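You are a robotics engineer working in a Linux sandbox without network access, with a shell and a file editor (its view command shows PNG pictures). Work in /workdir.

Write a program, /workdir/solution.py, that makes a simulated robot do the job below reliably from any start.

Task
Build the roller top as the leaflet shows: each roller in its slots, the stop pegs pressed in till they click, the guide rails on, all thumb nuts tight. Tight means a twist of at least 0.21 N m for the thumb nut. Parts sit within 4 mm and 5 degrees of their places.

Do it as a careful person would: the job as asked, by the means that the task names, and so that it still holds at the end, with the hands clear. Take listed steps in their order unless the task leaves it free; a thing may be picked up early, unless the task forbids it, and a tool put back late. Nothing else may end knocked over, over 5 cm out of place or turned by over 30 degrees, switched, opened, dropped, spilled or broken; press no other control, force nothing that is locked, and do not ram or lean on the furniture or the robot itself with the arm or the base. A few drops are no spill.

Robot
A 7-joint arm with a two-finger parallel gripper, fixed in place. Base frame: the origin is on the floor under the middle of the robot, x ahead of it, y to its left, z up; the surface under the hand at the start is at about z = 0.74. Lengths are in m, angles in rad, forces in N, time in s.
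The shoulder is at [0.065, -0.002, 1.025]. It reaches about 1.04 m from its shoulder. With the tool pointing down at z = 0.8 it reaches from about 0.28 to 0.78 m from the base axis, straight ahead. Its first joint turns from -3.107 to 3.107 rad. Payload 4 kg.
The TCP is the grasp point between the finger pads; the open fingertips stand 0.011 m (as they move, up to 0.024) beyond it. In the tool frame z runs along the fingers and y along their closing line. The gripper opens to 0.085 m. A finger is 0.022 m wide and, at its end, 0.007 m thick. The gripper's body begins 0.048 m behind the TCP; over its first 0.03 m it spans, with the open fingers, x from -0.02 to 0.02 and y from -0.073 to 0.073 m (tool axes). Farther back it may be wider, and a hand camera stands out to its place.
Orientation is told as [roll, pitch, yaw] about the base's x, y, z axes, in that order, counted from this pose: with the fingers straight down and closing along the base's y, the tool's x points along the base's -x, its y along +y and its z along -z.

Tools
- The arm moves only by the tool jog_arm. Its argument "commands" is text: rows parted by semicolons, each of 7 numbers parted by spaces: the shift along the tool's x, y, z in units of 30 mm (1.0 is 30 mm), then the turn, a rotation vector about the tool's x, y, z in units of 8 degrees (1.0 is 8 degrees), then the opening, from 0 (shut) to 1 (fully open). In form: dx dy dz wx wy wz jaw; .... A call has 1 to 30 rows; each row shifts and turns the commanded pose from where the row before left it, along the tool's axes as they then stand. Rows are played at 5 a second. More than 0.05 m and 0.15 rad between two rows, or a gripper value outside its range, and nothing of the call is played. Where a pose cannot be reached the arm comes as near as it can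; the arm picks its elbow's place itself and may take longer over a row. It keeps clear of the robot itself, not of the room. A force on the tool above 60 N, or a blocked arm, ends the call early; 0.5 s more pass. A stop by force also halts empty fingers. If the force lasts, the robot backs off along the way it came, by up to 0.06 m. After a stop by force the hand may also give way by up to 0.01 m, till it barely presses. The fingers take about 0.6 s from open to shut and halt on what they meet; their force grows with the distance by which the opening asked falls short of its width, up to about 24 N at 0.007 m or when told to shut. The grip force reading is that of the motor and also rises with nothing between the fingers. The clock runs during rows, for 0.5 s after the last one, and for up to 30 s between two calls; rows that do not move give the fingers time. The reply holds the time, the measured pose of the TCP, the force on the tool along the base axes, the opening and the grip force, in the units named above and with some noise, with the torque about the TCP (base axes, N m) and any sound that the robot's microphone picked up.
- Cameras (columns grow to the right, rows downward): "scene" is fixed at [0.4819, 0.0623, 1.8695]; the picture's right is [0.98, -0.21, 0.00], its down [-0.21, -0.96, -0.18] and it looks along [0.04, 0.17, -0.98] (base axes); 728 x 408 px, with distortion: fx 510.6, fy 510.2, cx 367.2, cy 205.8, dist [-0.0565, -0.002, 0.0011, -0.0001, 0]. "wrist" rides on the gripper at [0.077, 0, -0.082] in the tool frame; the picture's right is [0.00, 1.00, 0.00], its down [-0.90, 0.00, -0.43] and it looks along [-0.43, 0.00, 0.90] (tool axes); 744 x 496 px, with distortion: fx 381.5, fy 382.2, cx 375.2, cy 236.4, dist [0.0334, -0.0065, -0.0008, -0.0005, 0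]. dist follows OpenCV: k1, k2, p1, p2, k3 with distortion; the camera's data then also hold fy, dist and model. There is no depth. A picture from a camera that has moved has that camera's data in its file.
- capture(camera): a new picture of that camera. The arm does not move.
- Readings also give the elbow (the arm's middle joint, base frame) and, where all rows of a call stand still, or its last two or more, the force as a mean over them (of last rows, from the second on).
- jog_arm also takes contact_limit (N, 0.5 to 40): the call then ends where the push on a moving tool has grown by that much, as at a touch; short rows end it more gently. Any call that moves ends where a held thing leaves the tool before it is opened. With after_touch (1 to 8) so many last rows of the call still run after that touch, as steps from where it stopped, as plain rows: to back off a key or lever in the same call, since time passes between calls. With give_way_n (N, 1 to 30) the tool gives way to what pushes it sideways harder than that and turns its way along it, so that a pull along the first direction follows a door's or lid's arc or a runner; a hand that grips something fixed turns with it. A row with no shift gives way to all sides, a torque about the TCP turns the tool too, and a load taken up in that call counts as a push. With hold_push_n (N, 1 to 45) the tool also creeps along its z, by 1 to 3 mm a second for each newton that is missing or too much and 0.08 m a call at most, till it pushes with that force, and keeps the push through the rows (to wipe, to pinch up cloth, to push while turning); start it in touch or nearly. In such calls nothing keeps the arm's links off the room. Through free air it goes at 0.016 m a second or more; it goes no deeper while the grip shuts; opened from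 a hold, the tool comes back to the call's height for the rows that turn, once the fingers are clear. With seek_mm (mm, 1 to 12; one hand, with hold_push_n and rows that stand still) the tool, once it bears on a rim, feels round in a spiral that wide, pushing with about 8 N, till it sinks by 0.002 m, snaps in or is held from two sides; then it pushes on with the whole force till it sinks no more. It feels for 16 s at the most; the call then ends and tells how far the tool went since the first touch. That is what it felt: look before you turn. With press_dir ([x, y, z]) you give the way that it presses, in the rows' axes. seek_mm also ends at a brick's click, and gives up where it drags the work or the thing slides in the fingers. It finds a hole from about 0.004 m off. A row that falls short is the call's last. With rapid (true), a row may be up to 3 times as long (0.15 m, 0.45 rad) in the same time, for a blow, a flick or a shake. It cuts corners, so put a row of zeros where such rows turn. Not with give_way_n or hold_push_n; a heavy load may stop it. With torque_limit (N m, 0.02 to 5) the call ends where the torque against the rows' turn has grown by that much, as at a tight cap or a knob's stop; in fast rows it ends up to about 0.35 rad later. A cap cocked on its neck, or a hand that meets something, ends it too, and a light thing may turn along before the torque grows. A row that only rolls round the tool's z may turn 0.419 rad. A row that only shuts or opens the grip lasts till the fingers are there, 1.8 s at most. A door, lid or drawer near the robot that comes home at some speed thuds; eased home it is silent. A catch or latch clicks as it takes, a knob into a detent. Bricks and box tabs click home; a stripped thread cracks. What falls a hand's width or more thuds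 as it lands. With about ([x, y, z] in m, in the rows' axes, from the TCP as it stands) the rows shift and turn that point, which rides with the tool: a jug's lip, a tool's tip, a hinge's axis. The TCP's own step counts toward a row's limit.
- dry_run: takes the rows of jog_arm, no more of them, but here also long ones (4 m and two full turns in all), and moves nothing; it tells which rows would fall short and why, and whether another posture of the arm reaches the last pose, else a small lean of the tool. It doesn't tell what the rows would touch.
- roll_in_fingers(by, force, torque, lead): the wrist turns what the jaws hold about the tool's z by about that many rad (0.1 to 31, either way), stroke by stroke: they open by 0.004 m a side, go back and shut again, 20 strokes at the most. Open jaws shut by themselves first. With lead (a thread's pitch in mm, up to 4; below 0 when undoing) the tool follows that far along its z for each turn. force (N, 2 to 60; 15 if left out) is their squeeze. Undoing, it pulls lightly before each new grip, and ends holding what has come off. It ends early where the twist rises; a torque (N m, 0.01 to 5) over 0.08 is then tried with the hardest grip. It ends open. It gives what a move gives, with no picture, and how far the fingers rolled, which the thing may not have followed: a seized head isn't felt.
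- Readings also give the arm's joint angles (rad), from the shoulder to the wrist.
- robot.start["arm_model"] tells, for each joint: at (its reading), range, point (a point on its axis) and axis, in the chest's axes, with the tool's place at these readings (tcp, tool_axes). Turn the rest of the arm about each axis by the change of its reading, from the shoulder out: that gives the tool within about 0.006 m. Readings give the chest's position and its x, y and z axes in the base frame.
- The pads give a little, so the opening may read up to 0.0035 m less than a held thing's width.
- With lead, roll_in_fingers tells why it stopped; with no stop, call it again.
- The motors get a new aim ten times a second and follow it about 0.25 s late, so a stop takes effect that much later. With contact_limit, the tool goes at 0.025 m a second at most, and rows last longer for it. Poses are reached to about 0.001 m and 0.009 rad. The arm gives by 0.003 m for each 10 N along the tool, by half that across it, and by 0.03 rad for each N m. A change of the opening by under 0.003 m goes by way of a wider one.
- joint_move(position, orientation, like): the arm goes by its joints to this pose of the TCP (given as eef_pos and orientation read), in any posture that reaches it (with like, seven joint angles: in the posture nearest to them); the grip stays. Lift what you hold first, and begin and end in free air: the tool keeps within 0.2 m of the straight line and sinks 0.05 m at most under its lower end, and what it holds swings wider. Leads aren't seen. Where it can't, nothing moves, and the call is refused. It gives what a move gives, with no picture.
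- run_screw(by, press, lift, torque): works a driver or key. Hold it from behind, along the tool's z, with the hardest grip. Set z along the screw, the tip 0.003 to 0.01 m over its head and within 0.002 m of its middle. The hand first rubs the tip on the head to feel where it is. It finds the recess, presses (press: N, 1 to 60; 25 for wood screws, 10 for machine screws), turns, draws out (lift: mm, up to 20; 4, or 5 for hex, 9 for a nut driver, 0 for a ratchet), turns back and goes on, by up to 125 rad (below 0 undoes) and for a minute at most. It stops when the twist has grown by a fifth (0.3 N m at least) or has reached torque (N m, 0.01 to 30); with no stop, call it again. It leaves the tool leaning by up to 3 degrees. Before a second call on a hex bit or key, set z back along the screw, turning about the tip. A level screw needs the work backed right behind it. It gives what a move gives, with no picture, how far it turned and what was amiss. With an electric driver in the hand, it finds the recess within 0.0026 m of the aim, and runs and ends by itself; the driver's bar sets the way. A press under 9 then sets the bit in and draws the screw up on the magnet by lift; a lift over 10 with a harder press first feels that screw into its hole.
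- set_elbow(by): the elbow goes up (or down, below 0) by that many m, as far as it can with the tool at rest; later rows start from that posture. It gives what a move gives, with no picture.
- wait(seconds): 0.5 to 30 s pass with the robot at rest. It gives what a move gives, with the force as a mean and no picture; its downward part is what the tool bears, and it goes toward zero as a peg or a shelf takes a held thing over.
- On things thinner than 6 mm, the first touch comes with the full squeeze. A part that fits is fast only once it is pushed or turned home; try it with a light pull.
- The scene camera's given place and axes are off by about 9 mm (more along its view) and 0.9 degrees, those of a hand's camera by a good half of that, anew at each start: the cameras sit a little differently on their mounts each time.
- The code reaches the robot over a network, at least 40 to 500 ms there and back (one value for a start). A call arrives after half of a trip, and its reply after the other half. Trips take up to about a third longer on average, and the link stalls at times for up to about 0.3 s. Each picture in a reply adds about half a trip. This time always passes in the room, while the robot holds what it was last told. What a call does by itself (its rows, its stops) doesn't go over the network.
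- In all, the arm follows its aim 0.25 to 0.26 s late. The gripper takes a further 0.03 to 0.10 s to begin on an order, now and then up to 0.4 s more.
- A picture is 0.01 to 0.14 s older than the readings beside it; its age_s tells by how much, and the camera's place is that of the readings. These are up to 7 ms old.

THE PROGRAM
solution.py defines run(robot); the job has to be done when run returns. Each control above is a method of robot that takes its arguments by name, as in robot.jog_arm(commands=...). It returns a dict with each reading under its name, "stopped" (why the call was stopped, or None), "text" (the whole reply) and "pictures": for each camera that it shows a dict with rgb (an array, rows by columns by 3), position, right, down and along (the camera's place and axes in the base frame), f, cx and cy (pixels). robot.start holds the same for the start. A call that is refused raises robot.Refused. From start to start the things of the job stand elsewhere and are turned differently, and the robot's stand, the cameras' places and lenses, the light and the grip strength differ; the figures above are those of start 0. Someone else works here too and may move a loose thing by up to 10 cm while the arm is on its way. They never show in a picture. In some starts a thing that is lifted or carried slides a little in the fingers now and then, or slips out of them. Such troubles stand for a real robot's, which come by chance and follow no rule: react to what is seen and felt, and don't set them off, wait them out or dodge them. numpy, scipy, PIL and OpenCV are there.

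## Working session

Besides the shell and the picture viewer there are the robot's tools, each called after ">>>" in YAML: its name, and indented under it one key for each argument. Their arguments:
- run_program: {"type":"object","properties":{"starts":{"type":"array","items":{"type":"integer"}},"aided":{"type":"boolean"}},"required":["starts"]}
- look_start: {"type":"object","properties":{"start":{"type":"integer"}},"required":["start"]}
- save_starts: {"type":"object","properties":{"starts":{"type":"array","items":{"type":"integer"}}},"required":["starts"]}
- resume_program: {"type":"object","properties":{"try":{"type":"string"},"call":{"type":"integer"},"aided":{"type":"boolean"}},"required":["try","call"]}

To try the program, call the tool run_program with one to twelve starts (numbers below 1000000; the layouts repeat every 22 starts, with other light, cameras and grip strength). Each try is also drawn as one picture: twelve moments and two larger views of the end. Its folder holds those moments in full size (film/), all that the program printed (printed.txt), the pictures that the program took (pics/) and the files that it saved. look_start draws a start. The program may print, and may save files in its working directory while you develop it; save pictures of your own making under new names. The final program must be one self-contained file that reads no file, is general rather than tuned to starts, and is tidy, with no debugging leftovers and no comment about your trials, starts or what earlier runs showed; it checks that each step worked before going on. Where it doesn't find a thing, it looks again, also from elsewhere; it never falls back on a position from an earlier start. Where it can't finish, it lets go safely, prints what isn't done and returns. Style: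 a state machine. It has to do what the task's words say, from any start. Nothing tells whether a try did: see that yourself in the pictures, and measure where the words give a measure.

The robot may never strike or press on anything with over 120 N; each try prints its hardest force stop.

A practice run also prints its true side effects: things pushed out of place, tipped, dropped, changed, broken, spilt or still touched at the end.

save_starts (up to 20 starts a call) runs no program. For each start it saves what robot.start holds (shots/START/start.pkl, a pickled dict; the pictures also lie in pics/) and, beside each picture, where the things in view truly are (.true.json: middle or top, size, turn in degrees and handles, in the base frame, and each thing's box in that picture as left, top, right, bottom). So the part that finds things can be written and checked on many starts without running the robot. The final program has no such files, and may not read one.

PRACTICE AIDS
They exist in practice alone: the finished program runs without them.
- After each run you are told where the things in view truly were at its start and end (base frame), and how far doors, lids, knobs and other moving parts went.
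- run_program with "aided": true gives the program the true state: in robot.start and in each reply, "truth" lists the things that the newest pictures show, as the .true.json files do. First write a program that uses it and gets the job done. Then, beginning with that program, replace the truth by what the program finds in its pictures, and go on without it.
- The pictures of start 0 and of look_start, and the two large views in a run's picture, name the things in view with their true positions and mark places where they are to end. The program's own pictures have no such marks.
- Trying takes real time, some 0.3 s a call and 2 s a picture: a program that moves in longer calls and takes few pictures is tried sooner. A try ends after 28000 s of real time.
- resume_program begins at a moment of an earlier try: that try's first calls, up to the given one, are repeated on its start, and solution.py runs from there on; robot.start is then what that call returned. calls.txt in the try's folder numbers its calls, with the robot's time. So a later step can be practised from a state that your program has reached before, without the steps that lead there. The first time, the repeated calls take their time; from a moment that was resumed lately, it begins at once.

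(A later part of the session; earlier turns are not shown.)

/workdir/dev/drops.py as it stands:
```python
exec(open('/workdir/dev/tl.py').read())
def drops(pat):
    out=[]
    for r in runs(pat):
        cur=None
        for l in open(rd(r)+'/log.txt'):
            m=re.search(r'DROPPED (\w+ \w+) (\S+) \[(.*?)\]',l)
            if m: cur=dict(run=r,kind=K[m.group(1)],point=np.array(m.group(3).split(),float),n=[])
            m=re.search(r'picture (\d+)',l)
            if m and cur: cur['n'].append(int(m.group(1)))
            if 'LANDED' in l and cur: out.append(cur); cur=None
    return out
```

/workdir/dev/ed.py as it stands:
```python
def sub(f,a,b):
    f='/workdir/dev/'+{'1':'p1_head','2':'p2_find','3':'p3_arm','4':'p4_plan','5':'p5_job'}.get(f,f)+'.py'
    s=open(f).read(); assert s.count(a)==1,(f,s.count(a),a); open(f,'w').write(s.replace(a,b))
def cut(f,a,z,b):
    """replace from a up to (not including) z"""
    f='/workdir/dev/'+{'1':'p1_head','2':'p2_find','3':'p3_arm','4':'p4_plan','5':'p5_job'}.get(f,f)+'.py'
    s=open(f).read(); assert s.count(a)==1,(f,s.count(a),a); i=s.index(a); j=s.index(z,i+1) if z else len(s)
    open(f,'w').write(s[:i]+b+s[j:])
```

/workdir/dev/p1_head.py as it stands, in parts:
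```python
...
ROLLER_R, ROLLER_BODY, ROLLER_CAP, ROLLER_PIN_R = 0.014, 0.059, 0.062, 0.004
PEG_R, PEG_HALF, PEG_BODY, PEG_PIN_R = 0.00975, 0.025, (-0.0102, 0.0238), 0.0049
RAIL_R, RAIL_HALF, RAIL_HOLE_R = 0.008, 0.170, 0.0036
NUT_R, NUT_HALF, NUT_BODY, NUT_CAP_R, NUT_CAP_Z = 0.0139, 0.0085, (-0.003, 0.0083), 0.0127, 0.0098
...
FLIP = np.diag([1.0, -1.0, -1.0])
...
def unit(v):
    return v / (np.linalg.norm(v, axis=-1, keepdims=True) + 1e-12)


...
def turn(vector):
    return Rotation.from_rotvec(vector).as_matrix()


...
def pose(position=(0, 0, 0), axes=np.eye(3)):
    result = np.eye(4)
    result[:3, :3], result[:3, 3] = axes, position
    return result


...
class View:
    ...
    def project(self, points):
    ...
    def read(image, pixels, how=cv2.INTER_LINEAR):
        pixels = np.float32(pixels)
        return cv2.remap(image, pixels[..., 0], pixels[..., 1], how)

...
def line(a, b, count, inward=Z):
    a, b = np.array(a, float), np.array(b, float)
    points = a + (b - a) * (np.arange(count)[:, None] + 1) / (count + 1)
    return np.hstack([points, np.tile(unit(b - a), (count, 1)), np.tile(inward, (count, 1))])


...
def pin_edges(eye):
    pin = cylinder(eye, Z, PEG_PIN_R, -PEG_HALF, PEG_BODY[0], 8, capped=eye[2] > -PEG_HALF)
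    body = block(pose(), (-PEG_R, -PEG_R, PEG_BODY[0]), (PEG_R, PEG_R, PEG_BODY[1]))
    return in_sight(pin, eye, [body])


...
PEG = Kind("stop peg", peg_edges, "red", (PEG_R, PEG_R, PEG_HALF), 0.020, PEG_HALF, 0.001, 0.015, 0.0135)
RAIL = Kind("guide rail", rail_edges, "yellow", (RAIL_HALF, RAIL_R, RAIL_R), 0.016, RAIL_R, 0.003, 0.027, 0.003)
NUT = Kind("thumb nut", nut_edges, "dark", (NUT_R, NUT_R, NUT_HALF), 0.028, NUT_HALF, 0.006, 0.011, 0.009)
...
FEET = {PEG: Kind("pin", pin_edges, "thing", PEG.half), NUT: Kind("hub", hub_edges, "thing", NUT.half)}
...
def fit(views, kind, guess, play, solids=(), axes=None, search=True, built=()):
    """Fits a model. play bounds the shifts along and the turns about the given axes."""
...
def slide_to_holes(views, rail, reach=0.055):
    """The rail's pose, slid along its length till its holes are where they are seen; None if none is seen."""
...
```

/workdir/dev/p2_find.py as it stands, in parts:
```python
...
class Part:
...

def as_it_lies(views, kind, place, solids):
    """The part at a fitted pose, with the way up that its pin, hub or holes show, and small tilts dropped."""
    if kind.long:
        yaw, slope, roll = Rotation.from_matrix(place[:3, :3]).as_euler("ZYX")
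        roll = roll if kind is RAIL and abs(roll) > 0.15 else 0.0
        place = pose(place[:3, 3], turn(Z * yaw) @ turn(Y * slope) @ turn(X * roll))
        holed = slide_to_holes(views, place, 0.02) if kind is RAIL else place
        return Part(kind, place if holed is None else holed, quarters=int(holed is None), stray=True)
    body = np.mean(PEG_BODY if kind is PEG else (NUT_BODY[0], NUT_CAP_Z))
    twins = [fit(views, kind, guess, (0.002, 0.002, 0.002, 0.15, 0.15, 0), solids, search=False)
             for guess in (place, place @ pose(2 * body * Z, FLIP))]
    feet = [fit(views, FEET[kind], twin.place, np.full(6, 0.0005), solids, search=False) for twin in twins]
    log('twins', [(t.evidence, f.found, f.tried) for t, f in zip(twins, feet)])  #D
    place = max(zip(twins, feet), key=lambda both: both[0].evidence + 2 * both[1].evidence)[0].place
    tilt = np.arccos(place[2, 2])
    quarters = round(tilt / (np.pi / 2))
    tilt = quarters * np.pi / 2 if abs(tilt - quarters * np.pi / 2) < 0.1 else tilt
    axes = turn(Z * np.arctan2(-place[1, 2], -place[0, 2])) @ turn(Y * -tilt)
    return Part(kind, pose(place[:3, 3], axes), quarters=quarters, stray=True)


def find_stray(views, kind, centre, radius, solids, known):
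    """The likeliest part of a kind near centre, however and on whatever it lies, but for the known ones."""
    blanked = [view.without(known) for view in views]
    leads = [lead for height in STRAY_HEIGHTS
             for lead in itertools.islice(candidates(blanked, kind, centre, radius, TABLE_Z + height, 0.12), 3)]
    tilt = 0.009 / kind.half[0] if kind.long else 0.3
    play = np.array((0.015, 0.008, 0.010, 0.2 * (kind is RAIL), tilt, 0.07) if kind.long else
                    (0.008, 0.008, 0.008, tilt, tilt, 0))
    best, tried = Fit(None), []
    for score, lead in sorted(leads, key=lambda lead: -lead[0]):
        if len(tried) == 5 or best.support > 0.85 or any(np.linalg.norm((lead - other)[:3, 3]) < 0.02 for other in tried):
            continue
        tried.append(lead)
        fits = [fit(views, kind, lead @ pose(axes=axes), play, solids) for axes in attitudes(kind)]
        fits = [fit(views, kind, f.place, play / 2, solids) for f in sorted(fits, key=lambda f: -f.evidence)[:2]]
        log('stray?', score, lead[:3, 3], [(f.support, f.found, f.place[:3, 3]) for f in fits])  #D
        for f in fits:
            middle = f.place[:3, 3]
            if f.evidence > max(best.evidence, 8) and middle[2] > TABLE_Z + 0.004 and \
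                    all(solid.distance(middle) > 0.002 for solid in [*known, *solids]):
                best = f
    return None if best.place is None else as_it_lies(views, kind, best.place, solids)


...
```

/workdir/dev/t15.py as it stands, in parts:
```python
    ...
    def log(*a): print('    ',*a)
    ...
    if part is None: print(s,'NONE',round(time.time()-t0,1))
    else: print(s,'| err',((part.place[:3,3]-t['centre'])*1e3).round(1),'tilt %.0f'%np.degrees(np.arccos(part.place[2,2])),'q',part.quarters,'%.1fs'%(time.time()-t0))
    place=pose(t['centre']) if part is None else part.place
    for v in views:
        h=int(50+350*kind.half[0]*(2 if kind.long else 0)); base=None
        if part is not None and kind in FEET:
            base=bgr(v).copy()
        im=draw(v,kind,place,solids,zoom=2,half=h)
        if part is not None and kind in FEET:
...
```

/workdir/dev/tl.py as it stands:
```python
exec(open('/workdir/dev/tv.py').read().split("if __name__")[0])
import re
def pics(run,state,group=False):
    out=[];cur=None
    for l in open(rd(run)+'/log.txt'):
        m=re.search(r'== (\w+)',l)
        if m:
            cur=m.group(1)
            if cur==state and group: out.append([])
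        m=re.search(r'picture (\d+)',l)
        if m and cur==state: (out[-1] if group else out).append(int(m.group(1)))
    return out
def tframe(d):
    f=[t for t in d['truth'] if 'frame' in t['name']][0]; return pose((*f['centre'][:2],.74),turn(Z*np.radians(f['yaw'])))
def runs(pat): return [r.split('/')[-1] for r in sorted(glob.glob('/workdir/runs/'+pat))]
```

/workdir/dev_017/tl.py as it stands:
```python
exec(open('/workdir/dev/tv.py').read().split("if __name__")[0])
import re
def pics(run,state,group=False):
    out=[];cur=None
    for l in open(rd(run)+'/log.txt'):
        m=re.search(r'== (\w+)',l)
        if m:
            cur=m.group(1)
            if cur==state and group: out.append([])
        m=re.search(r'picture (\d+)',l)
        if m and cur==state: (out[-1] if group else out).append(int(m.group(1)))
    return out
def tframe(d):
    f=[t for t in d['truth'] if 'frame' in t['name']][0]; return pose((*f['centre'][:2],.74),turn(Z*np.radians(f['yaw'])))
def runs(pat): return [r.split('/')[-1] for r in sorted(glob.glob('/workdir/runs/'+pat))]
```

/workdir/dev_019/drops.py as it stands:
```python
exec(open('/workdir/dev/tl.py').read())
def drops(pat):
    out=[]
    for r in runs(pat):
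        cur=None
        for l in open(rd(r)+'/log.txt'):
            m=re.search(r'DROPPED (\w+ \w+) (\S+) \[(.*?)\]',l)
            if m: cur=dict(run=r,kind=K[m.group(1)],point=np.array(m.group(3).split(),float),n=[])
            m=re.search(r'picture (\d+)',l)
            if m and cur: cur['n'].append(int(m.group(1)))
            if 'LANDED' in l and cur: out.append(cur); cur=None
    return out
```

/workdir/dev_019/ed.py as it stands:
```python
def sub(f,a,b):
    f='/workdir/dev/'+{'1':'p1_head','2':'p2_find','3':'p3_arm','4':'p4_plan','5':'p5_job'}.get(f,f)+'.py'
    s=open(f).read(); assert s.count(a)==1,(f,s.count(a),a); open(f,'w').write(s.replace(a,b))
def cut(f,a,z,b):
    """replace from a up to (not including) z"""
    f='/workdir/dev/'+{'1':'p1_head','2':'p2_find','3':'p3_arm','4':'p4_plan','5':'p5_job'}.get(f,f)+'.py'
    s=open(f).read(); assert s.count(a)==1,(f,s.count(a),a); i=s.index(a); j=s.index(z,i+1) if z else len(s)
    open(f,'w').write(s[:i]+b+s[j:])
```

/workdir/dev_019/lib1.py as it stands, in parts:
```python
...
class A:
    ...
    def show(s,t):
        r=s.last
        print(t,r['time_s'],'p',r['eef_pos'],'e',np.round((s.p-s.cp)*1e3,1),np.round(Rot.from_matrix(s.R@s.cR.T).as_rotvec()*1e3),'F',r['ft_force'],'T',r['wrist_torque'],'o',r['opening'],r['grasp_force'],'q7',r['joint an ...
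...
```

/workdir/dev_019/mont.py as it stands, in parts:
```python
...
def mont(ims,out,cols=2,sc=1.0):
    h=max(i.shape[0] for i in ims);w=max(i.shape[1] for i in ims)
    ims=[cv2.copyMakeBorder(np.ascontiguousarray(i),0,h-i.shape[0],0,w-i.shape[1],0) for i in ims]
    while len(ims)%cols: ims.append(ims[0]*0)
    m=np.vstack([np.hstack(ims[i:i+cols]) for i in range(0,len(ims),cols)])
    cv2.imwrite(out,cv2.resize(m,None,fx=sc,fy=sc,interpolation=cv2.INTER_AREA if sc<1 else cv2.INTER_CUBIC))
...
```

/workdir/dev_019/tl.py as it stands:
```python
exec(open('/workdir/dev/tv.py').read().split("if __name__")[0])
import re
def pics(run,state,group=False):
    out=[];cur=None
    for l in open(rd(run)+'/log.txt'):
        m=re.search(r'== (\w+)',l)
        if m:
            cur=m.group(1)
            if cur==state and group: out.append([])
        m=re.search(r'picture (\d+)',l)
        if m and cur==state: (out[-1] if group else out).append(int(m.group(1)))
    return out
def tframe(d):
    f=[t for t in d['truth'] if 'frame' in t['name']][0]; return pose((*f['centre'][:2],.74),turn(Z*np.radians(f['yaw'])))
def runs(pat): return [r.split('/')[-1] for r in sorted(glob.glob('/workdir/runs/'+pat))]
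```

View /workdir/dev/v/b.png

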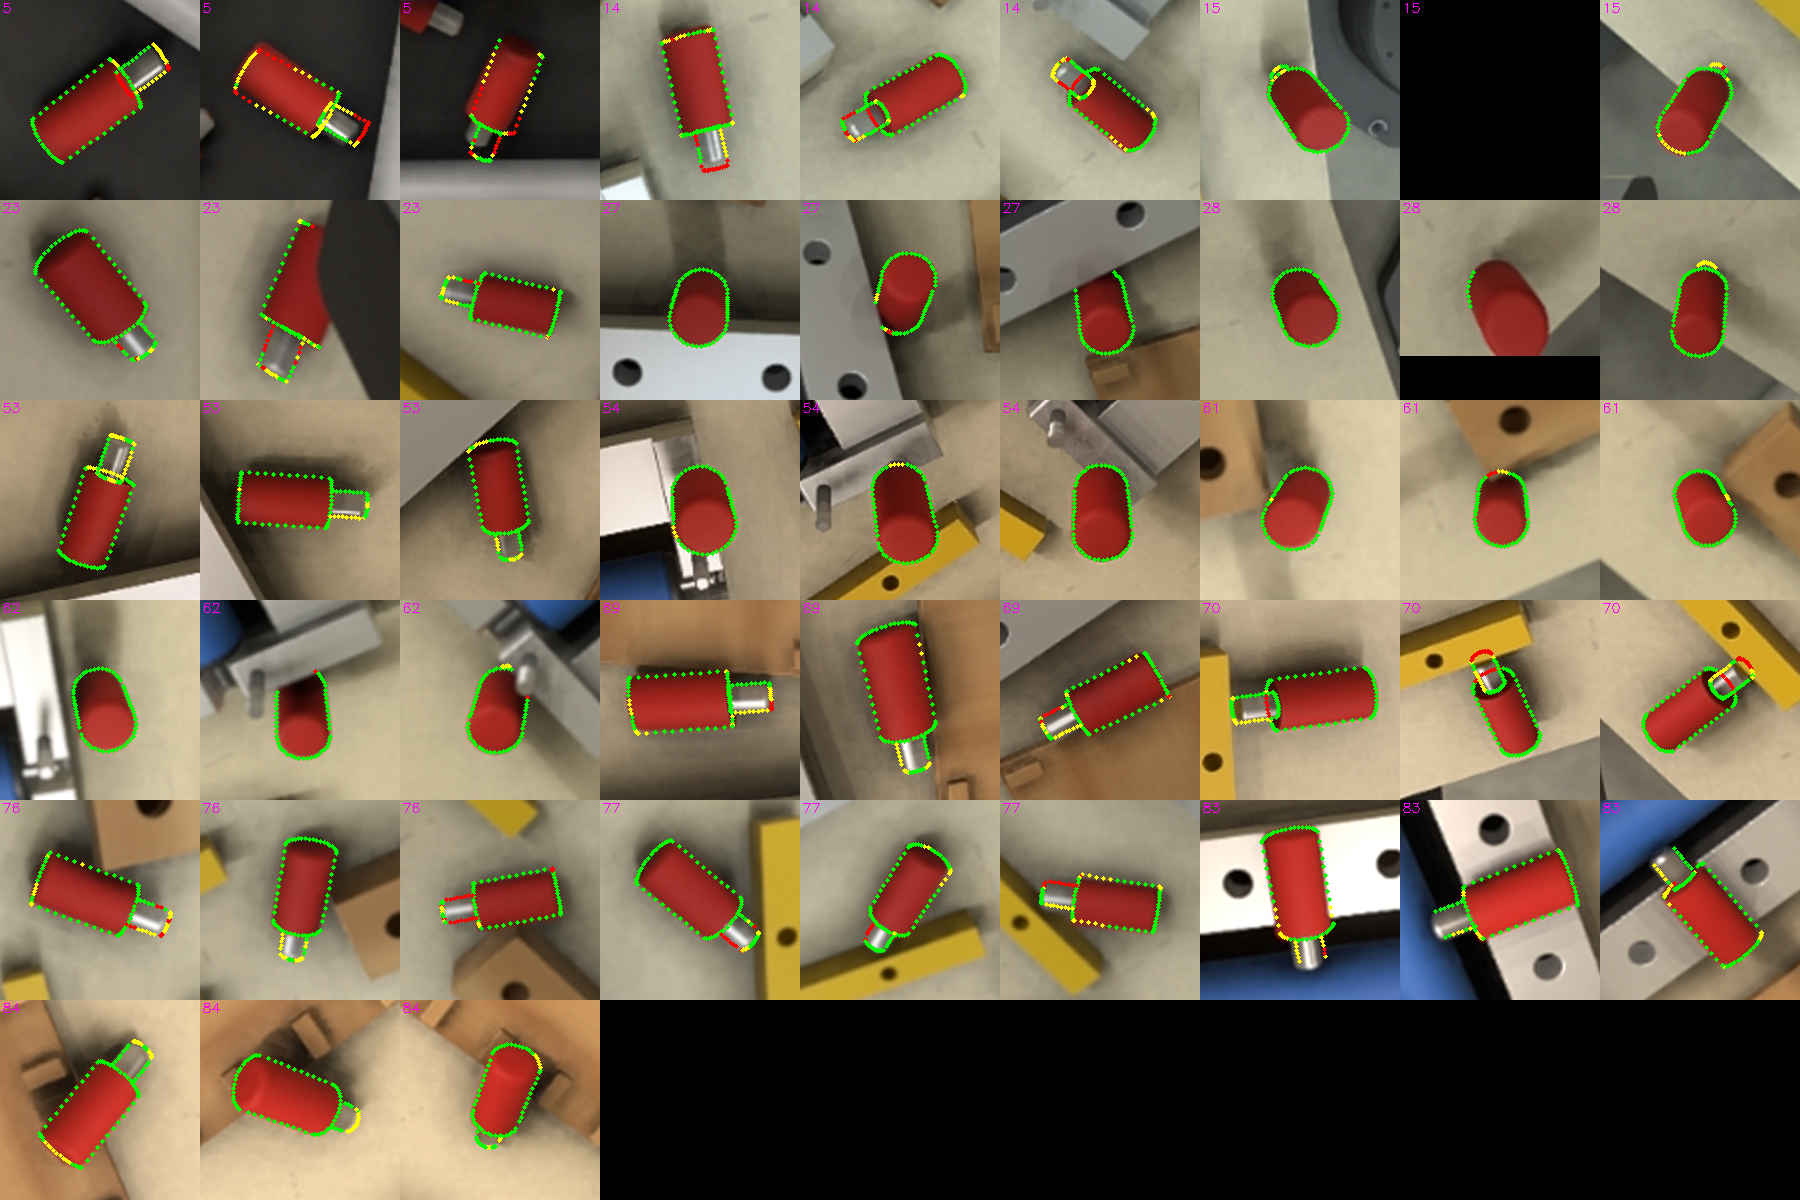

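View /workdir/dev/v/c.png

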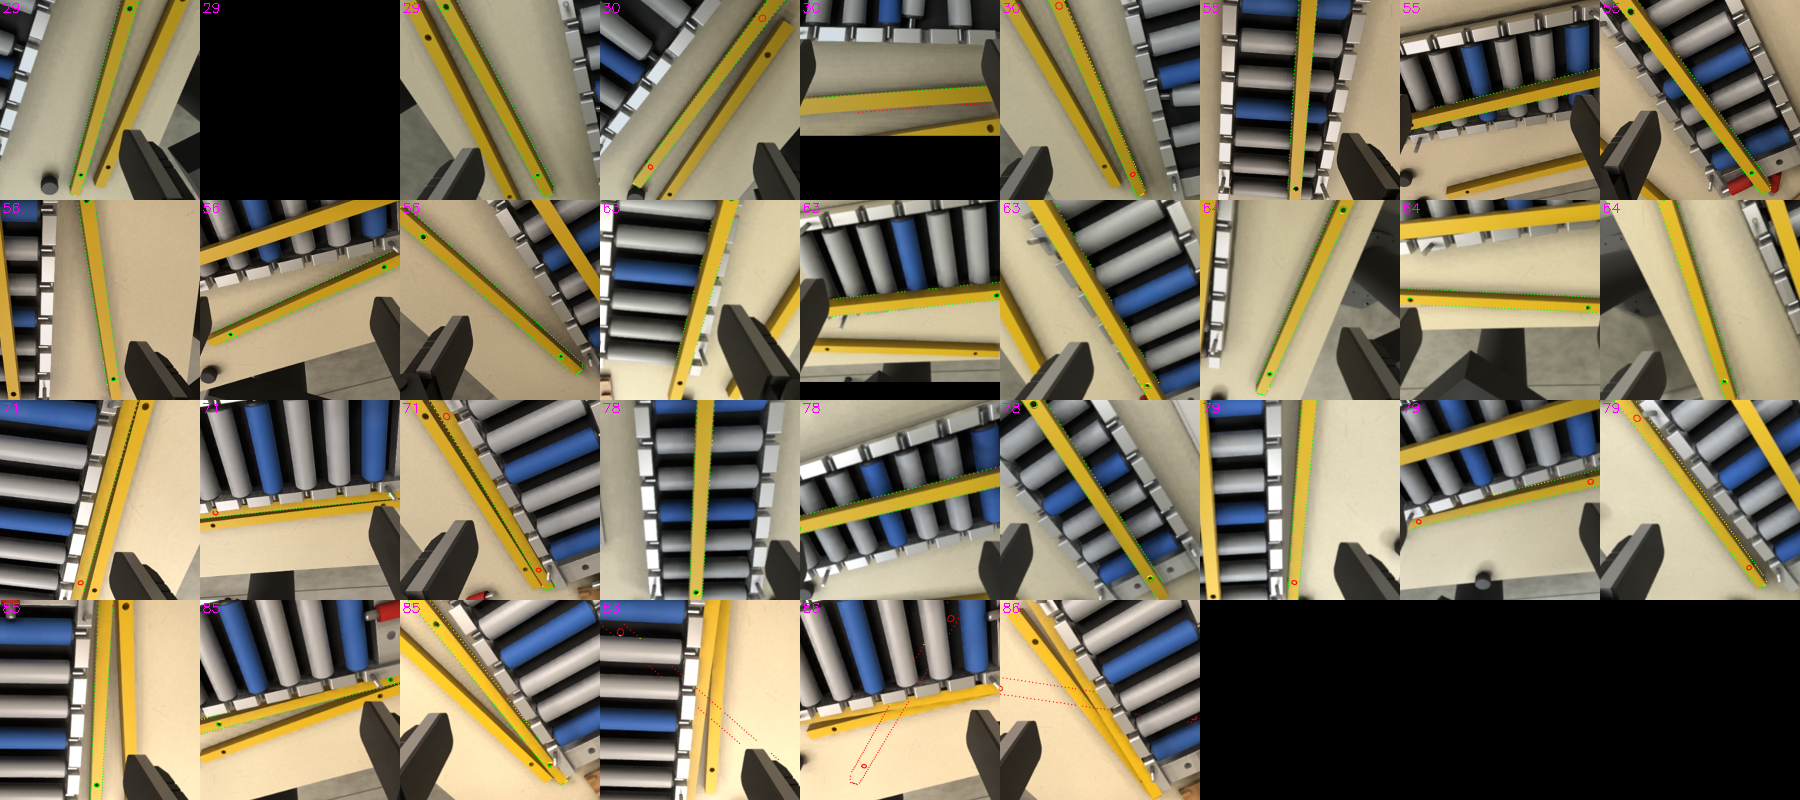

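```bash
cd /workdir; cat > /tmp/e2.py <<'E'
exec(open('/workdir/dev/ed.py').read())
sub('1',"(-0.0102, 0.0238), 0.0049","(-0.0102, 0.0238), 0.0045")
sub('1',"PEG_PIN_R, -PEG_HALF, PEG_BODY[0], 8,","PEG_PIN_R, 0.001 - PEG_HALF, PEG_BODY[0], 8,")
cut('2','def as_it_lies(','def find_stray(','''def as_it_lies(views, kind, place, solids):
    """The part at a fitted pose, with the way up that its pin, hub or holes show."""
    if kind.long:
        yaw, slope, _ = Rotation.from_matrix(place[:3, :3]).as_euler("ZYX")
        place = pose(place[:3, 3], turn(Z * yaw) @ turn(Y * slope))
        holed = slide_to_holes(views, place, 0.02) if kind is RAIL else place
        return Part(kind, place if holed is None else holed, quarters=int(holed is None), stray=True)
    body = np.mean(PEG_BODY if kind is PEG else (NUT_BODY[0], NUT_CAP_Z))
    twins = [fit(views, kind, guess, (0.002, 0.002, 0.002, 0.15, 0.15, 0), solids)
             for guess in (place, place @ pose(2 * body * Z, FLIP))]
    feet = [fit(views, FEET[kind], twin.place, np.full(6, 0.001), solids, search=False) for twin in twins]
    log('twins', [(t.evidence, f.found, f.tried) for t, f in zip(twins, feet)])  #D
    free = max(zip(twins, feet), key=lambda both: both[0].evidence + 2 * both[1].evidence)[0]
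    middle, axis = free.place[:3, 3], free.place[:3, 2]
    yaw, tilt = np.arctan2(-axis[1], -axis[0]), np.arctan2(np.hypot(*axis[:2]), axis[2])
    quarters = round(tilt / (np.pi / 2))
    place, square = (pose(middle, turn(Z * yaw) @ turn(Y * -angle)) for angle in (tilt, quarters * np.pi / 2))
    flat = fit(views, kind, square, (0.002, 0.002, 0.002, 0, 0, 0.1 * (quarters == 1)), solids, np.eye(3))
    log('flat', flat.evidence, free.evidence, tilt)  #D
    if abs(tilt - quarters * np.pi / 2) < 0.1 or flat.evidence > 0.75 * free.evidence:
        place = flat.place
    return Part(kind, place, quarters=quarters, stray=True)


''')
sub('2',"(0.015, 0.008, 0.010, 0.2 * (kind is RAIL), tilt, 0.07) if kind.long else\n                    (0.008, 0.008, 0.008, tilt, tilt, 0))","(0.015, 0.008, 0.010, 0, tilt, 0.07) if kind.long else (0.008, 0.008, 0.008, tilt, tilt, 0))")
E
python3 /tmp/e2.py; sed -i 's/np.arccos(part.place\[2,2\])/np.arccos(np.clip(part.place[2,2],-1,1))/' dev/t15.py
export OMP_NUM_THREADS=1 OPENBLAS_NUM_THREADS=1; (timeout 560 python3 dev/t15.py nut q b > /tmp/o1 2>&1 &  timeout 560 python3 dev/t15.py roller q c > /tmp/o2 2>&1; wait); cut -d' ' -f1,3- /tmp/o1 /tmp/o2
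```

```text
31 thumb nut off 170 z 0.013 tilt 85 | err [-3.1  1.1  2.4] tilt 90 q 1 23.2s
32 thumb nut off 108 z 0.008 tilt 180 | err [-0.1  0.3 -3.2] tilt 0 q 0 5.4s
41 thumb nut off 36 z 0.013 tilt 85 | err [0.1 2.1 1.6] tilt 90 q 1 22.3s
42 thumb nut off 124 z 0.015 tilt 94 | err [-1.   1.5  1.8] tilt 90 q 1 6.4s
43 thumb nut off 80 z 0.008 tilt 0 | err [0.1 0.7 0.5] tilt 0 q 0 6.9s
44 thumb nut off 63 z 0.008 tilt 180 | err [-0.3  0.6  2.3] tilt 180 q 2 6.2s
45 thumb nut off 78 z 0.008 tilt 0 | err [ 0.2 -0.2 -0.2] tilt 0 q 0 6.6s
46 thumb nut off 63 z 0.035 tilt 135 | err [-0.9 -0.   2.5] tilt 144 q 2 20.9s
47 thumb nut off 77 z 0.008 tilt 0 | err [-1.4  1.1  0.4] tilt 48 q 1 5.7s
48 thumb nut off 48 z 0.013 tilt 85 | err [-0.8  2.1  1.4] tilt 90 q 1 22.2s
49 thumb nut off 24 z 0.008 tilt 180 | err [-0.4  0.1  1. ] tilt 180 q 2 21.9s
50 thumb nut off 108 z 0.037 tilt 66 | err [-42.9  21.5   5.5] tilt 106 q 1 20.1s
51 thumb nut off 88 z 0.008 tilt 0 | err [-0.1  0.2 -1.4] tilt 0 q 0 5.2s
52 thumb nut off 87 z 0.037 tilt 34 NONE 15.6
57 thumb nut off 67 z 0.019 tilt 85 | err [ 1.1 -1.4  1.5] tilt 90 q 1 16.0s
58 thumb nut off 67 z 0.014 tilt 180 | err [-0.5 -1.3 -1.5] tilt 22 q 0 17.4s
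59 thumb nut off 78 z 0.008 tilt 0 | err [-1.3  0.1  2.1] tilt 46 q 1 5.1s
60 thumb nut off 75 z 0.008 tilt 0 | err [-1.7  1.2  0.1] tilt 46 q 1 21.4s
65 thumb nut off 37 z 0.035 tilt 127 | err [-105.8    4.8    2. ] tilt 90 q 1 18.5s
66 thumb nut off 256 z 0.013 tilt 85 | err [ 410.2 -143.    20.8] tilt 40 q 0 20.4s
67 thumb nut off 83 z 0.062 tilt 9 | err [-0.7 -0.5 -1.5] tilt 0 q 0 6.5s
68 thumb nut off 14 z 0.008 tilt 0 | err [ 0.1 -0.3 -1. ] tilt 0 q 0 19.3s
72 thumb nut off 52 z 0.008 tilt 0 | err [-0.4  0.3 -1.4] tilt 0 q 0 5.5s
73 thumb nut off 80 z 0.014 tilt 0 | err [-0.5 -0.  -1.3] tilt 0 q 0 20.4s
74 thumb nut off 69 z 0.008 tilt 0 | err [-0.7  0.4 -1.3] tilt 0 q 0 6.3s
75 thumb nut off 220 z 0.013 tilt 85 | err [305.   -3.5  24.4] tilt 64 q 1 18.7s
80 thumb nut off 86 z 0.008 tilt 0 | err [0.5 0.3 0.6] tilt 0 q 0 5.1s
81 thumb nut off 19 z 0.014 tilt 87 | err [-123.5  135.    20.3] tilt 38 q 0 16.9s
82 thumb nut off 80 z 0.008 tilt 180 | err [-1.8  1.9 -2.5] tilt 58 q 1 18.7s
87 thumb nut off 66 z 0.013 tilt 85 | err [-1.4 -0.1  1.5] tilt 79 q 1 5.9s
88 thumb nut off 143 z 0.011 tilt 20 | err [-0.   0.3 -0.1] tilt 15 q 0 5.9s
89 thumb nut off 173 z 0.013 tilt 85 | err [-0.2 -1.3  0.7] tilt 90 q 1 19.6s
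90 thumb nut off 79 z 0.012 tilt 25 | err [ 0.3 -0.3 -1.1] tilt 25 q 0 21.0s
0 brake roller off 15 z 0.044 tilt 94 | err [ 0.1  0.1 -0.2] tilt 5 q 0 3.7s
1 plain roller off 43 z 0.037 tilt 100 | err [ 0.1 -0.  -0.1] tilt 10 q 0 4.2s
2 brake roller off 35 z 0.044 tilt 86 | err [ 0.1  0.6 -2.9] tilt 5 q 0 7.0s
3 plain roller off 97 z 0.020 tilt 90 | err [ 0.1 -0.8 -5. ] tilt 0 q 0 8.1s
4 plain roller off 148 z 0.019 tilt 85 | err [-0.4  1.   0.3] tilt 4 q 0 8.6s
6 brake roller off 147 z 0.037 tilt 107 | err [0.3 0.4 0.7] tilt 17 q 0 2.8s
7 plain roller off 60 z 0.014 tilt 90 | err [-0.2 -0.5  0.1] tilt 0 q 0 4.3s
8 plain roller off 15 z 0.038 tilt 90 | err [-0.8  0.   0.1] tilt 0 q 0 7.3s
9 brake roller off 13 z 0.043 tilt 94 | err [-0.7  0.5 -0.1] tilt 4 q 0 3.3s
10 plain roller off 65 z 0.036 tilt 106 | err [0.5 0.7 0.5] tilt 16 q 0 3.3s
11 brake roller off 71 z 0.014 tilt 90 | err [-0.6  0.2 -0.4] tilt 0 q 0 3.5s
12 plain roller off 18 z 0.035 tilt 104 | err [ 0.8  0.6 -0.6] tilt 14 q 0 3.5s
13 plain roller off 53 z 0.020 tilt 90 | err [-0.2  0.1  0.3] tilt 0 q 0 8.4s
16 brake roller off 30 z 0.038 tilt 107 | err [ 0.6  0.  -0.1] tilt 18 q 0 3.4s
17 plain roller off 147 z 0.018 tilt 86 | err [ 0.1  0.5 -2. ] tilt 4 q 0 8.1s
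18 brake roller off 104 z 0.040 tilt 110 | err [ 0.4  0.4 -0.7] tilt 20 q 0 3.5s
19 plain roller off 10 z 0.043 tilt 94 | err [ 0.1  0.4 -1.3] tilt 4 q 0 3.3s
20 brake roller off 62 z 0.044 tilt 114 | err [ 0.5  0.3 -0.2] tilt 24 q 0 3.3s
21 plain roller off 71 z 0.047 tilt 98 | err [ 0.3 -0.2  1.2] tilt 7 q 0 7.7s
22 plain roller off 228 z 0.047 tilt 98 | err [-0.1 -0.4  0.6] tilt 7 q 0 6.9s
24 brake roller off 76 z 0.043 tilt 87 | err [-0.5 -0.4 -1.1] tilt 4 q 0 3.6s
25 plain roller off 39 z 0.014 tilt 90 | err [-0.5 -0.6  0.2] tilt 1 q 0 7.7s
26 plain roller off 14 z 0.035 tilt 104 | err [ 0.4  0.2 -0.2] tilt 15 q 0 3.0s
33 brake roller off 95 z 0.038 tilt 90 | err [-0.7  1.  -1.1] tilt 0 q 0 3.1s
34 plain roller off 93 z 0.020 tilt 90 | err [-0.5 -0.3 -1. ] tilt 0 q 0 3.5s
35 plain roller off 83 z 0.020 tilt 91 | err [-0.   0.6 -1.1] tilt 1 q 0 3.1s
36 brake roller off 103 z 0.014 tilt 90 | err [-0.   0.5 -0.1] tilt 1 q 0 3.1s
37 plain roller off 101 z 0.020 tilt 90 | err [0.1 0.6 0.3] tilt 0 q 0 3.0s
38 plain roller off 68 z 0.045 tilt 94 | err [0.4 0.1 0.1] tilt 5 q 0 3.3s
39 brake roller off 78 z 0.037 tilt 107 | err [-0.2  0.5  0.5] tilt 17 q 0 6.7s
40 plain roller off 16 z 0.044 tilt 94 | err [-0.5 -0.6  0.6] tilt 5 q 0 7.3s
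```

```bash
cd /workdir; export OMP_NUM_THREADS=1 OPENBLAS_NUM_THREADS=1; sed -i 's/h=int(50+350/h=int(36+14*(kind is not NUT)+350/; s/zoom=2,half=h/zoom=3,half=h/g' dev/t15.py; (python3 dev/t15.py 32,47,59,58,44,41 v b > /tmp/o1 2>&1 &  python3 dev/t15.py 60,82,50,52,65,81 v c > /tmp/o2 2>&1; wait); cat /tmp/o1 /tmp/o2 | sed 's/np.float64//g; s/array//g; s/\(\.[0-9][0-9][0-9]\)[0-9]*/\1/g' | cut -c1-170; python3 -c "
import cv2,numpy as np
cv2.imwrite('/workdir/dev/v/a.png',np.vstack([cv2.imread('/workdir/dev/v/%s.png'%k) for k in 'bc']))"
```

```text
     stray? 0.965 [0.05 0.51 0.75] [((0.882), 158, ([0.05, 0.51, 0.75])), ((0.914), 160, ([0.05, 0.51, 0.75]))]
     twins [(71.0, 53, 158), (41.5, 8, 9)]
     flat 35.5 41.5 0.782
32 018_start158 thumb nut off 108 z 0.008 tilt 180 | err [-0.1  0.3 -3.2] tilt 0 q 0 5.8s
     stray? 0.896 [0.34 0.43 0.75] [((0.896), 182, ([0.34, 0.43, 0.75])), ((0.900), 182, ([0.34, 0.43, 0.75]))]
     twins [(78.5, 54, 153), (41.5, 11, 11)]
     flat -6.5 41.5 0.845
47 019_start163 thumb nut off 77 z 0.008 tilt 0 | err [-1.4  1.1  0.4] tilt 48 q 1 5.6s
     stray? 0.819 [0.5  0.15 0.75] [((0.879), 168, ([0.5 , 0.14, 0.75])), ((0.865), 173, ([0.5 , 0.15, 0.75]))]
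     twins [(71.0, 47, 157), (32.5, 7, 7)]
     flat 0.5 32.5 0.809
59 019_start165 thumb nut off 78 z 0.008 tilt 0 | err [-1.3  0.1  2.1] tilt 46 q 1 5.9s
     stray? 0.892 [0.39 0.41 0.76] [((0.799), 167, ([0.39, 0.4 , 0.75])), ((0.810), 171, ([0.39, 0.4 , 0.75]))]
     stray? 0.610 [0.48 0.33 0.78] [((0.577), 67, ([0.48, 0.33, 0.77])), ((0.549), 72, ([0.47, 0.34, 0.78]))]
     stray? 0.579 [0.49 0.23 0.76] [((0.577), 26, ([0.49, 0.23, 0.76])), ((0.468), 15, ([0.49, 0.23, 0.76]))]
     stray? 0.559 [0.56 0.24 0.79] [((0.547), 46, ([0.56, 0.23, 0.77])), ((0.545), 66, ([0.57, 0.24, 0.78]))]
     stray? 0.521 [0.44 0.31 0.79] [((0.6), 96, ([0.44, 0.31, 0.78])), ((0.587), 121, ([0.43, 0.3 , 0.79]))]
     twins [(65.5, 0, 7), (70.0, 69, 160)]
     flat 44.5 65.5 0.375
58 019_start165 thumb nut off 67 z 0.014 tilt 180 | err [-0.5 -1.3 -1.5] tilt 22 q 0 21.1s
     stray? 0.941 [0.35 0.46 0.75] [((0.923), 193, ([0.35, 0.46, 0.75])), ((0.879), 183, ([0.35, 0.46, 0.75]))]
     twins [(90.5, 65, 159), (49.0, 9, 9)]
     flat 93.5 90.5 2.375
44 019_start162 thumb nut off 63 z 0.008 tilt 180 | err [-0.3  0.6  2.3] tilt 180 q 2 5.9s
     stray? 0.805 [0.42 0.53 0.75] [((0.713), 147, ([0.42, 0.53, 0.75])), ((0.689), 142, ([0.42, 0.53, 0.75]))]
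     stray? 0.656 [0.46 0.48 0.78] [((0.51), 51, ([0.47, 0.48, 0.77])), ((0.504), 53, ([0.46, 0.48, 0.77]))]
     stray? 0.649 [0.5  0.45 0.78] [((0.651), 73, ([0.5 , 0.45, 0.77])), ((0.496), 69, ([0.5 , 0.45, 0.77]))]
     stray? 0.636 [0.41 0.4  0.78] [((0.551), 32, ([0.41, 0.4 , 0.77])), ((0.561), 64, ([0.41, 0.4 , 0.77]))]
     stray? 0.613 [0.49 0.37 0.8 ] [((0.681), 47, ([0.49, 0.36, 0.81])), ((0.565), 39, ([0.48, 0.36, 0.81]))]
     twins [(44.0, 33, 76), (54.5, 43, 81)]
     flat 50.0 54.5 1.648
41 019_start162 thumb nut off 36 z 0.013 tilt 85 | err [0.1 2.1 1.6] tilt 90 q 1 21.7s
     stray? 0.928 [0.29 0.25 0.75] [((0.799), 167, ([0.29, 0.25, 0.75])), ((0.812), 169, ([0.29, 0.25, 0.75]))]
     stray? 0.651 [0.48 0.34 0.78] [((0.543), 69, ([0.49, 0.33, 0.77])), ((0.597), 40, ([0.49, 0.33, 0.77]))]
     stray? 0.624 [0.51 0.3  0.78] [((0.654), 108, ([0.51, 0.3 , 0.77])), ((0.503), 67, ([0.51, 0.3 , 0.77]))]
     stray? 0.616 [0.3  0.26 0.78] [((0.395), 85, ([0.3 , 0.26, 0.77])), ((0.478), 99, ([0.29, 0.26, 0.76]))]
     stray? 0.511 [0.44 0.31 0.79] [((0.606), 125, ([0.43, 0.31, 0.79])), ((0.592), 122, ([0.43, 0.31, 0.79]))]
     twins [(68.5, 48, 158), (20.5, 11, 11)]
     flat -8.0 20.5 0.797
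60 019_start165 thumb nut off 75 z 0.008 tilt 0 | err [-1.7  1.2  0.1] tilt 46 q 1 24.6s
     stray? 0.869 [0.35 0.43 0.75] [((0.824), 169, ([0.35, 0.43, 0.75])), ((0.830), 171, ([0.35, 0.43, 0.75]))]
     stray? 0.652 [0.52 0.4  0.78] [((0.506), 74, ([0.52, 0.4 , 0.78])), ((0.487), 40, ([0.52, 0.4 , 0.77]))]
     stray? 0.645 [0.45 0.45 0.78] [((0.524), 96, ([0.45, 0.45, 0.77])), ((0.477), 75, ([0.44, 0.46, 0.78]))]
     stray? 0.634 [0.52 0.47 0.78] [((0.569), 53, ([0.52, 0.48, 0.77])), ((0.558), 48, ([0.51, 0.47, 0.77]))]
     stray? 0.619 [0.47 0.49 0.79] [((0.630), 87, ([0.48, 0.5 , 0.78])), ((0.5), 69, ([0.48, 0.5 , 0.79]))]
     twins [(68.0, 60, 158), (36.0, 17, 22)]
     flat 2.5 36.0 1.012
82 019_start169 thumb nut off 80 z 0.008 tilt 180 | err [-1.8  1.9 -2.5] tilt 58 q 1 22.4s
     stray? 0.667 [0.52 0.48 0.78] [((0.536), 44, ([0.52, 0.48, 0.77])), ((0.529), 63, ([0.52, 0.48, 0.77]))]
     stray? 0.616 [0.39 0.44 0.78] [((0.574), 96, ([0.4 , 0.45, 0.78])), ((0.514), 53, ([0.38, 0.45, 0.77]))]
     stray? 0.612 [0.59 0.42 0.78] [((0.5), 38, ([0.59, 0.43, 0.77])), ((0.503), 71, ([0.59, 0.42, 0.77]))]
     stray? 0.598 [0.56 0.32 0.76] [((0.517), 44, ([0.56, 0.31, 0.76])), ((0.642), 18, ([0.56, 0.32, 0.76]))]
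     stray? 0.572 [0.62 0.4  0.76] [((0.585), 24, ([0.63, 0.4 , 0.75])), ((0.651), 43, ([0.63, 0.4 , 0.76]))]
     twins [(10.5, 29, 64), (3.0, 37, 66)]
     flat -10.5 3.0 1.841
50 019_start164 thumb nut off 108 z 0.037 tilt 66 | err [-42.9  21.5   5.5] tilt 106 q 1 21.0s
     stray? 0.657 [0.51 0.47 0.78] [((0.517), 88, ([0.52, 0.47, 0.78])), ((0.5), 57, ([0.51, 0.48, 0.77]))]
     stray? 0.636 [0.44 0.53 0.78] [((0.575), 57, ([0.44, 0.53, 0.77])), ((0.533), 96, ([0.45, 0.52, 0.78]))]
     stray? 0.628 [0.58 0.42 0.78] [((0.524), 75, ([0.59, 0.42, 0.78])), ((0.506), 76, ([0.58, 0.43, 0.78]))]
     stray? 0.585 [0.56 0.31 0.76] [((0.595), 25, ([0.56, 0.3 , 0.76])), ((0.466), 21, ([0.56, 0.31, 0.75]))]
     stray? 0.552 [0.49 0.36 0.76] [((0.514), 52, ([0.5 , 0.37, 0.75])), ((0.543), 62, ([0.5 , 0.36, 0.77]))]
52 019_start164 thumb nut off 87 z 0.037 tilt 34 NONE 20.3
     stray? 0.660 [0.45 0.39 0.78] [((0.647), 55, ([0.44, 0.39, 0.77])), ((0.480), 50, ([0.43, 0.4 , 0.77]))]
     stray? 0.645 [0.38 0.45 0.78] [((0.561), 96, ([0.39, 0.45, 0.78])), ((0.597), 101, ([0.39, 0.45, 0.78]))]
     stray? 0.626 [0.42 0.42 0.78] [((0.525), 94, ([0.42, 0.42, 0.78])), ((0.505), 87, ([0.42, 0.42, 0.78]))]
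     stray? 0.567 [0.54 0.3  0.76] [((0.490), 27, ([0.54, 0.29, 0.75])), ((0.436), 31, ([0.54, 0.3 , 0.77]))]
     stray? 0.421 [0.44 0.38 0.75] [((0.615), 32, ([0.44, 0.38, 0.75])), ((0.574), 27, ([0.44, 0.38, 0.75]))]
     twins [(15.0, 7, 38), (0.5, 30, 46)]
     flat 19.0 0.5 1.746
65 019_start166 thumb nut off 37 z 0.035 tilt 127 | err [-105.8    4.8    2. ] tilt 90 q 1 17.1s
     stray? 0.705 [0.62 0.32 0.78] [((0.562), 103, ([0.62, 0.32, 0.78])), ((0.669), 85, ([0.61, 0.33, 0.77]))]
     stray? 0.704 [0.65 0.36 0.78] [((0.503), 66, ([0.65, 0.36, 0.79])), ((0.393), 52, ([0.65, 0.36, 0.78]))]
     stray? 0.695 [0.54 0.38 0.8 ] [((0.706), 65, ([0.53, 0.39, 0.81])), ((0.744), 70, ([0.53, 0.39, 0.81]))]
     stray? 0.642 [0.47 0.39 0.78] [((0.776), 80, ([0.47, 0.39, 0.77])), ((0.629), 68, ([0.46, 0.4 , 0.78]))]
     stray? 0.590 [0.62 0.38 0.79] [((0.503), 64, ([0.62, 0.38, 0.8 ])), ((0.481), 64, ([0.62, 0.38, 0.8 ]))]
     twins [(24.0, 0, 0), (13.5, 16, 57)]
     flat -4.5 24.0 0.667
81 019_start169 thumb nut off 19 z 0.014 tilt 87 | err [-123.5  135.    20.3] tilt 38 q 0 16.5s
```

View /workdir/dev/v/a.png

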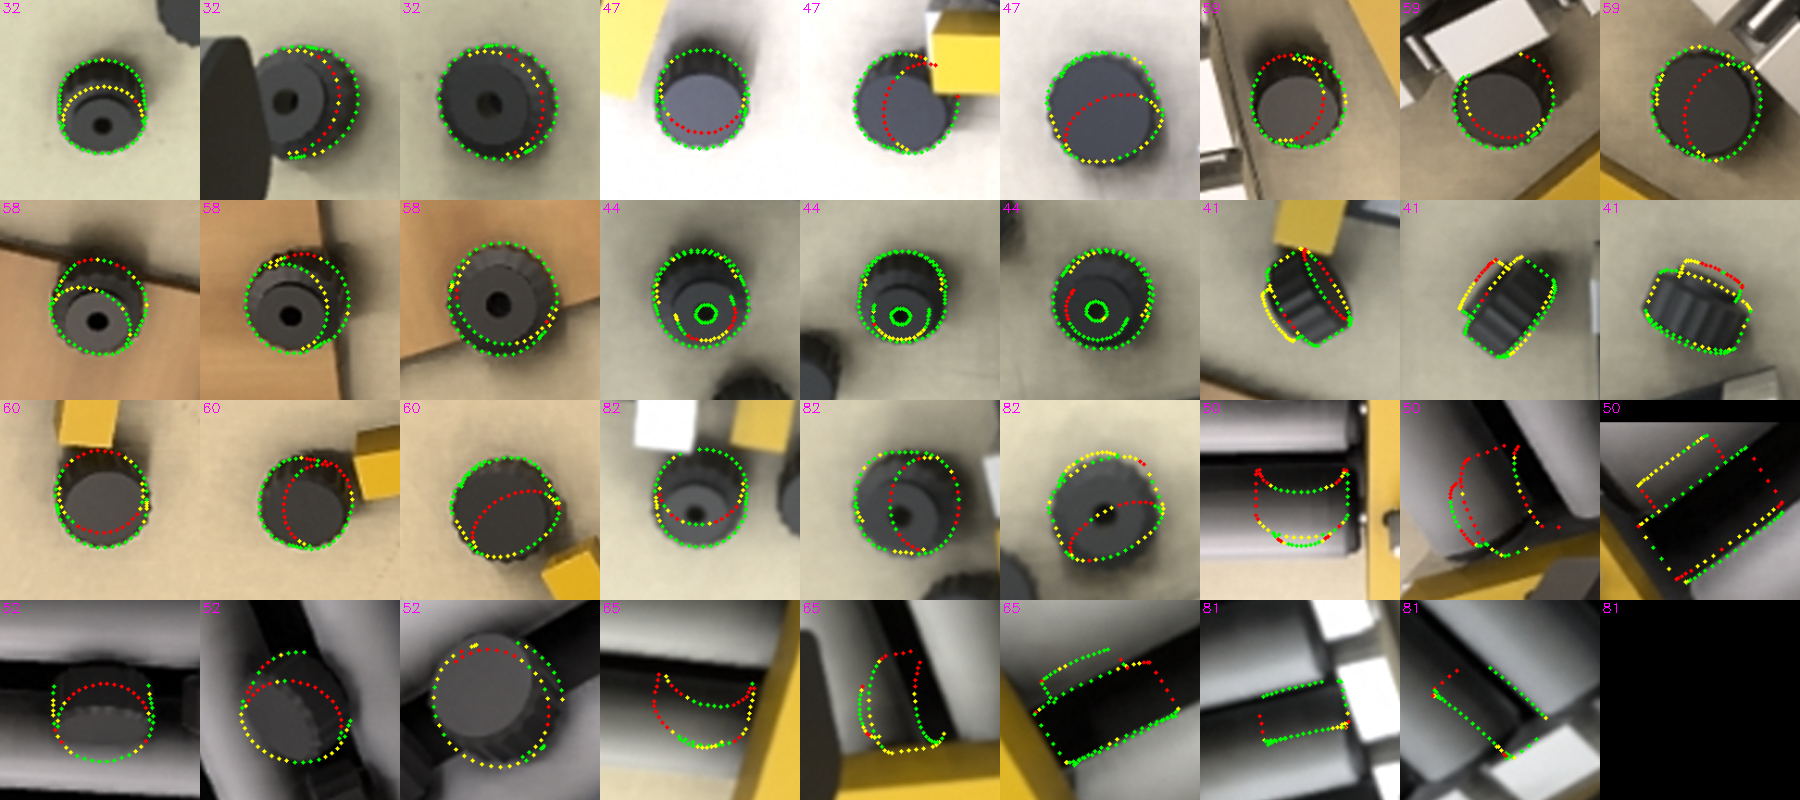

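```bash
cd /workdir; cat > dev/t16.py <<'E'
exec(open('/workdir/dev/drops.py').read())
D=drops('01[89]*'); ims=[]
for i in (41,48,57,87,42,89):
    d=D[i]; vs=[lv(d['run'],n) for n in d['n'][:3]]; views=[v for v,_ in vs]
    ts=[t for _,q in vs for t in q['truth'] if t['name']==NUT.name and 80<t['tilt']<100]
    t=min(ts,key=lambda t:np.linalg.norm(t['centre'][:2]-d['point'][:2])); c=np.array(t['centre'])
    if i==42: t=[t for t in ts if t['tilt']==94][0]; c=np.array(t['centre'])
    best=max((fit(views,NUT,pose(c,turn(Z*y)@turn(Y*-np.radians(t['tilt']))),(.0005,.0005,.0005,0,0,.2),axes=np.eye(3)) for y in np.linspace(0,2*np.pi,16,endpoint=False)),key=lambda f:f.evidence)
    P=best.place
    v=min(views,key=lambda v:abs(unit(v.eye-c)@P[:3,2]))
    ray=unit(c-v.eye); u=unit(np.cross(P[:3,2],ray)); w=P[:3,2]
    tk=np.arange(-0.02,0.02,0.0001); grid=c+tk[None,:,None]*u-tk[:,None,None]*w
    im=np.uint8(np.clip(v.read(np.float32(v.picture['rgb']),v.project(grid),cv2.INTER_CUBIC),0,255)[...,::-1]/255.0**0.6*0+255*(np.clip(v.read(np.float32(v.picture['rgb']),v.project(grid),cv2.INTER_CUBIC),0,255)[...,::-1]/255)**0.6).copy()
    for k in range(0,400,50): cv2.line(im,(k,0),(k,400),(0,200,0) if k!=200 else (0,0,255),1); cv2.line(im,(0,k),(400,k),(0,200,0) if k!=200 else (0,0,255),1)
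    print(i,best.support,np.degrees(np.arcsin(ray@w))); ims.append(im)
mont(ims,'/workdir/dev/v/a.png',3,1)
E
python3 dev/t16.py
```

```text
41 0.8341463414634146 5.662893712644672
48 0.8048780487804879 7.638448640420205
57 0.7135922330097088 2.7665618794353795
87 0.7281553398058253 -5.838976105216885
42 0.7294685990338164 7.467509348771802
89 0.7777777777777778 3.7628081454023463
```

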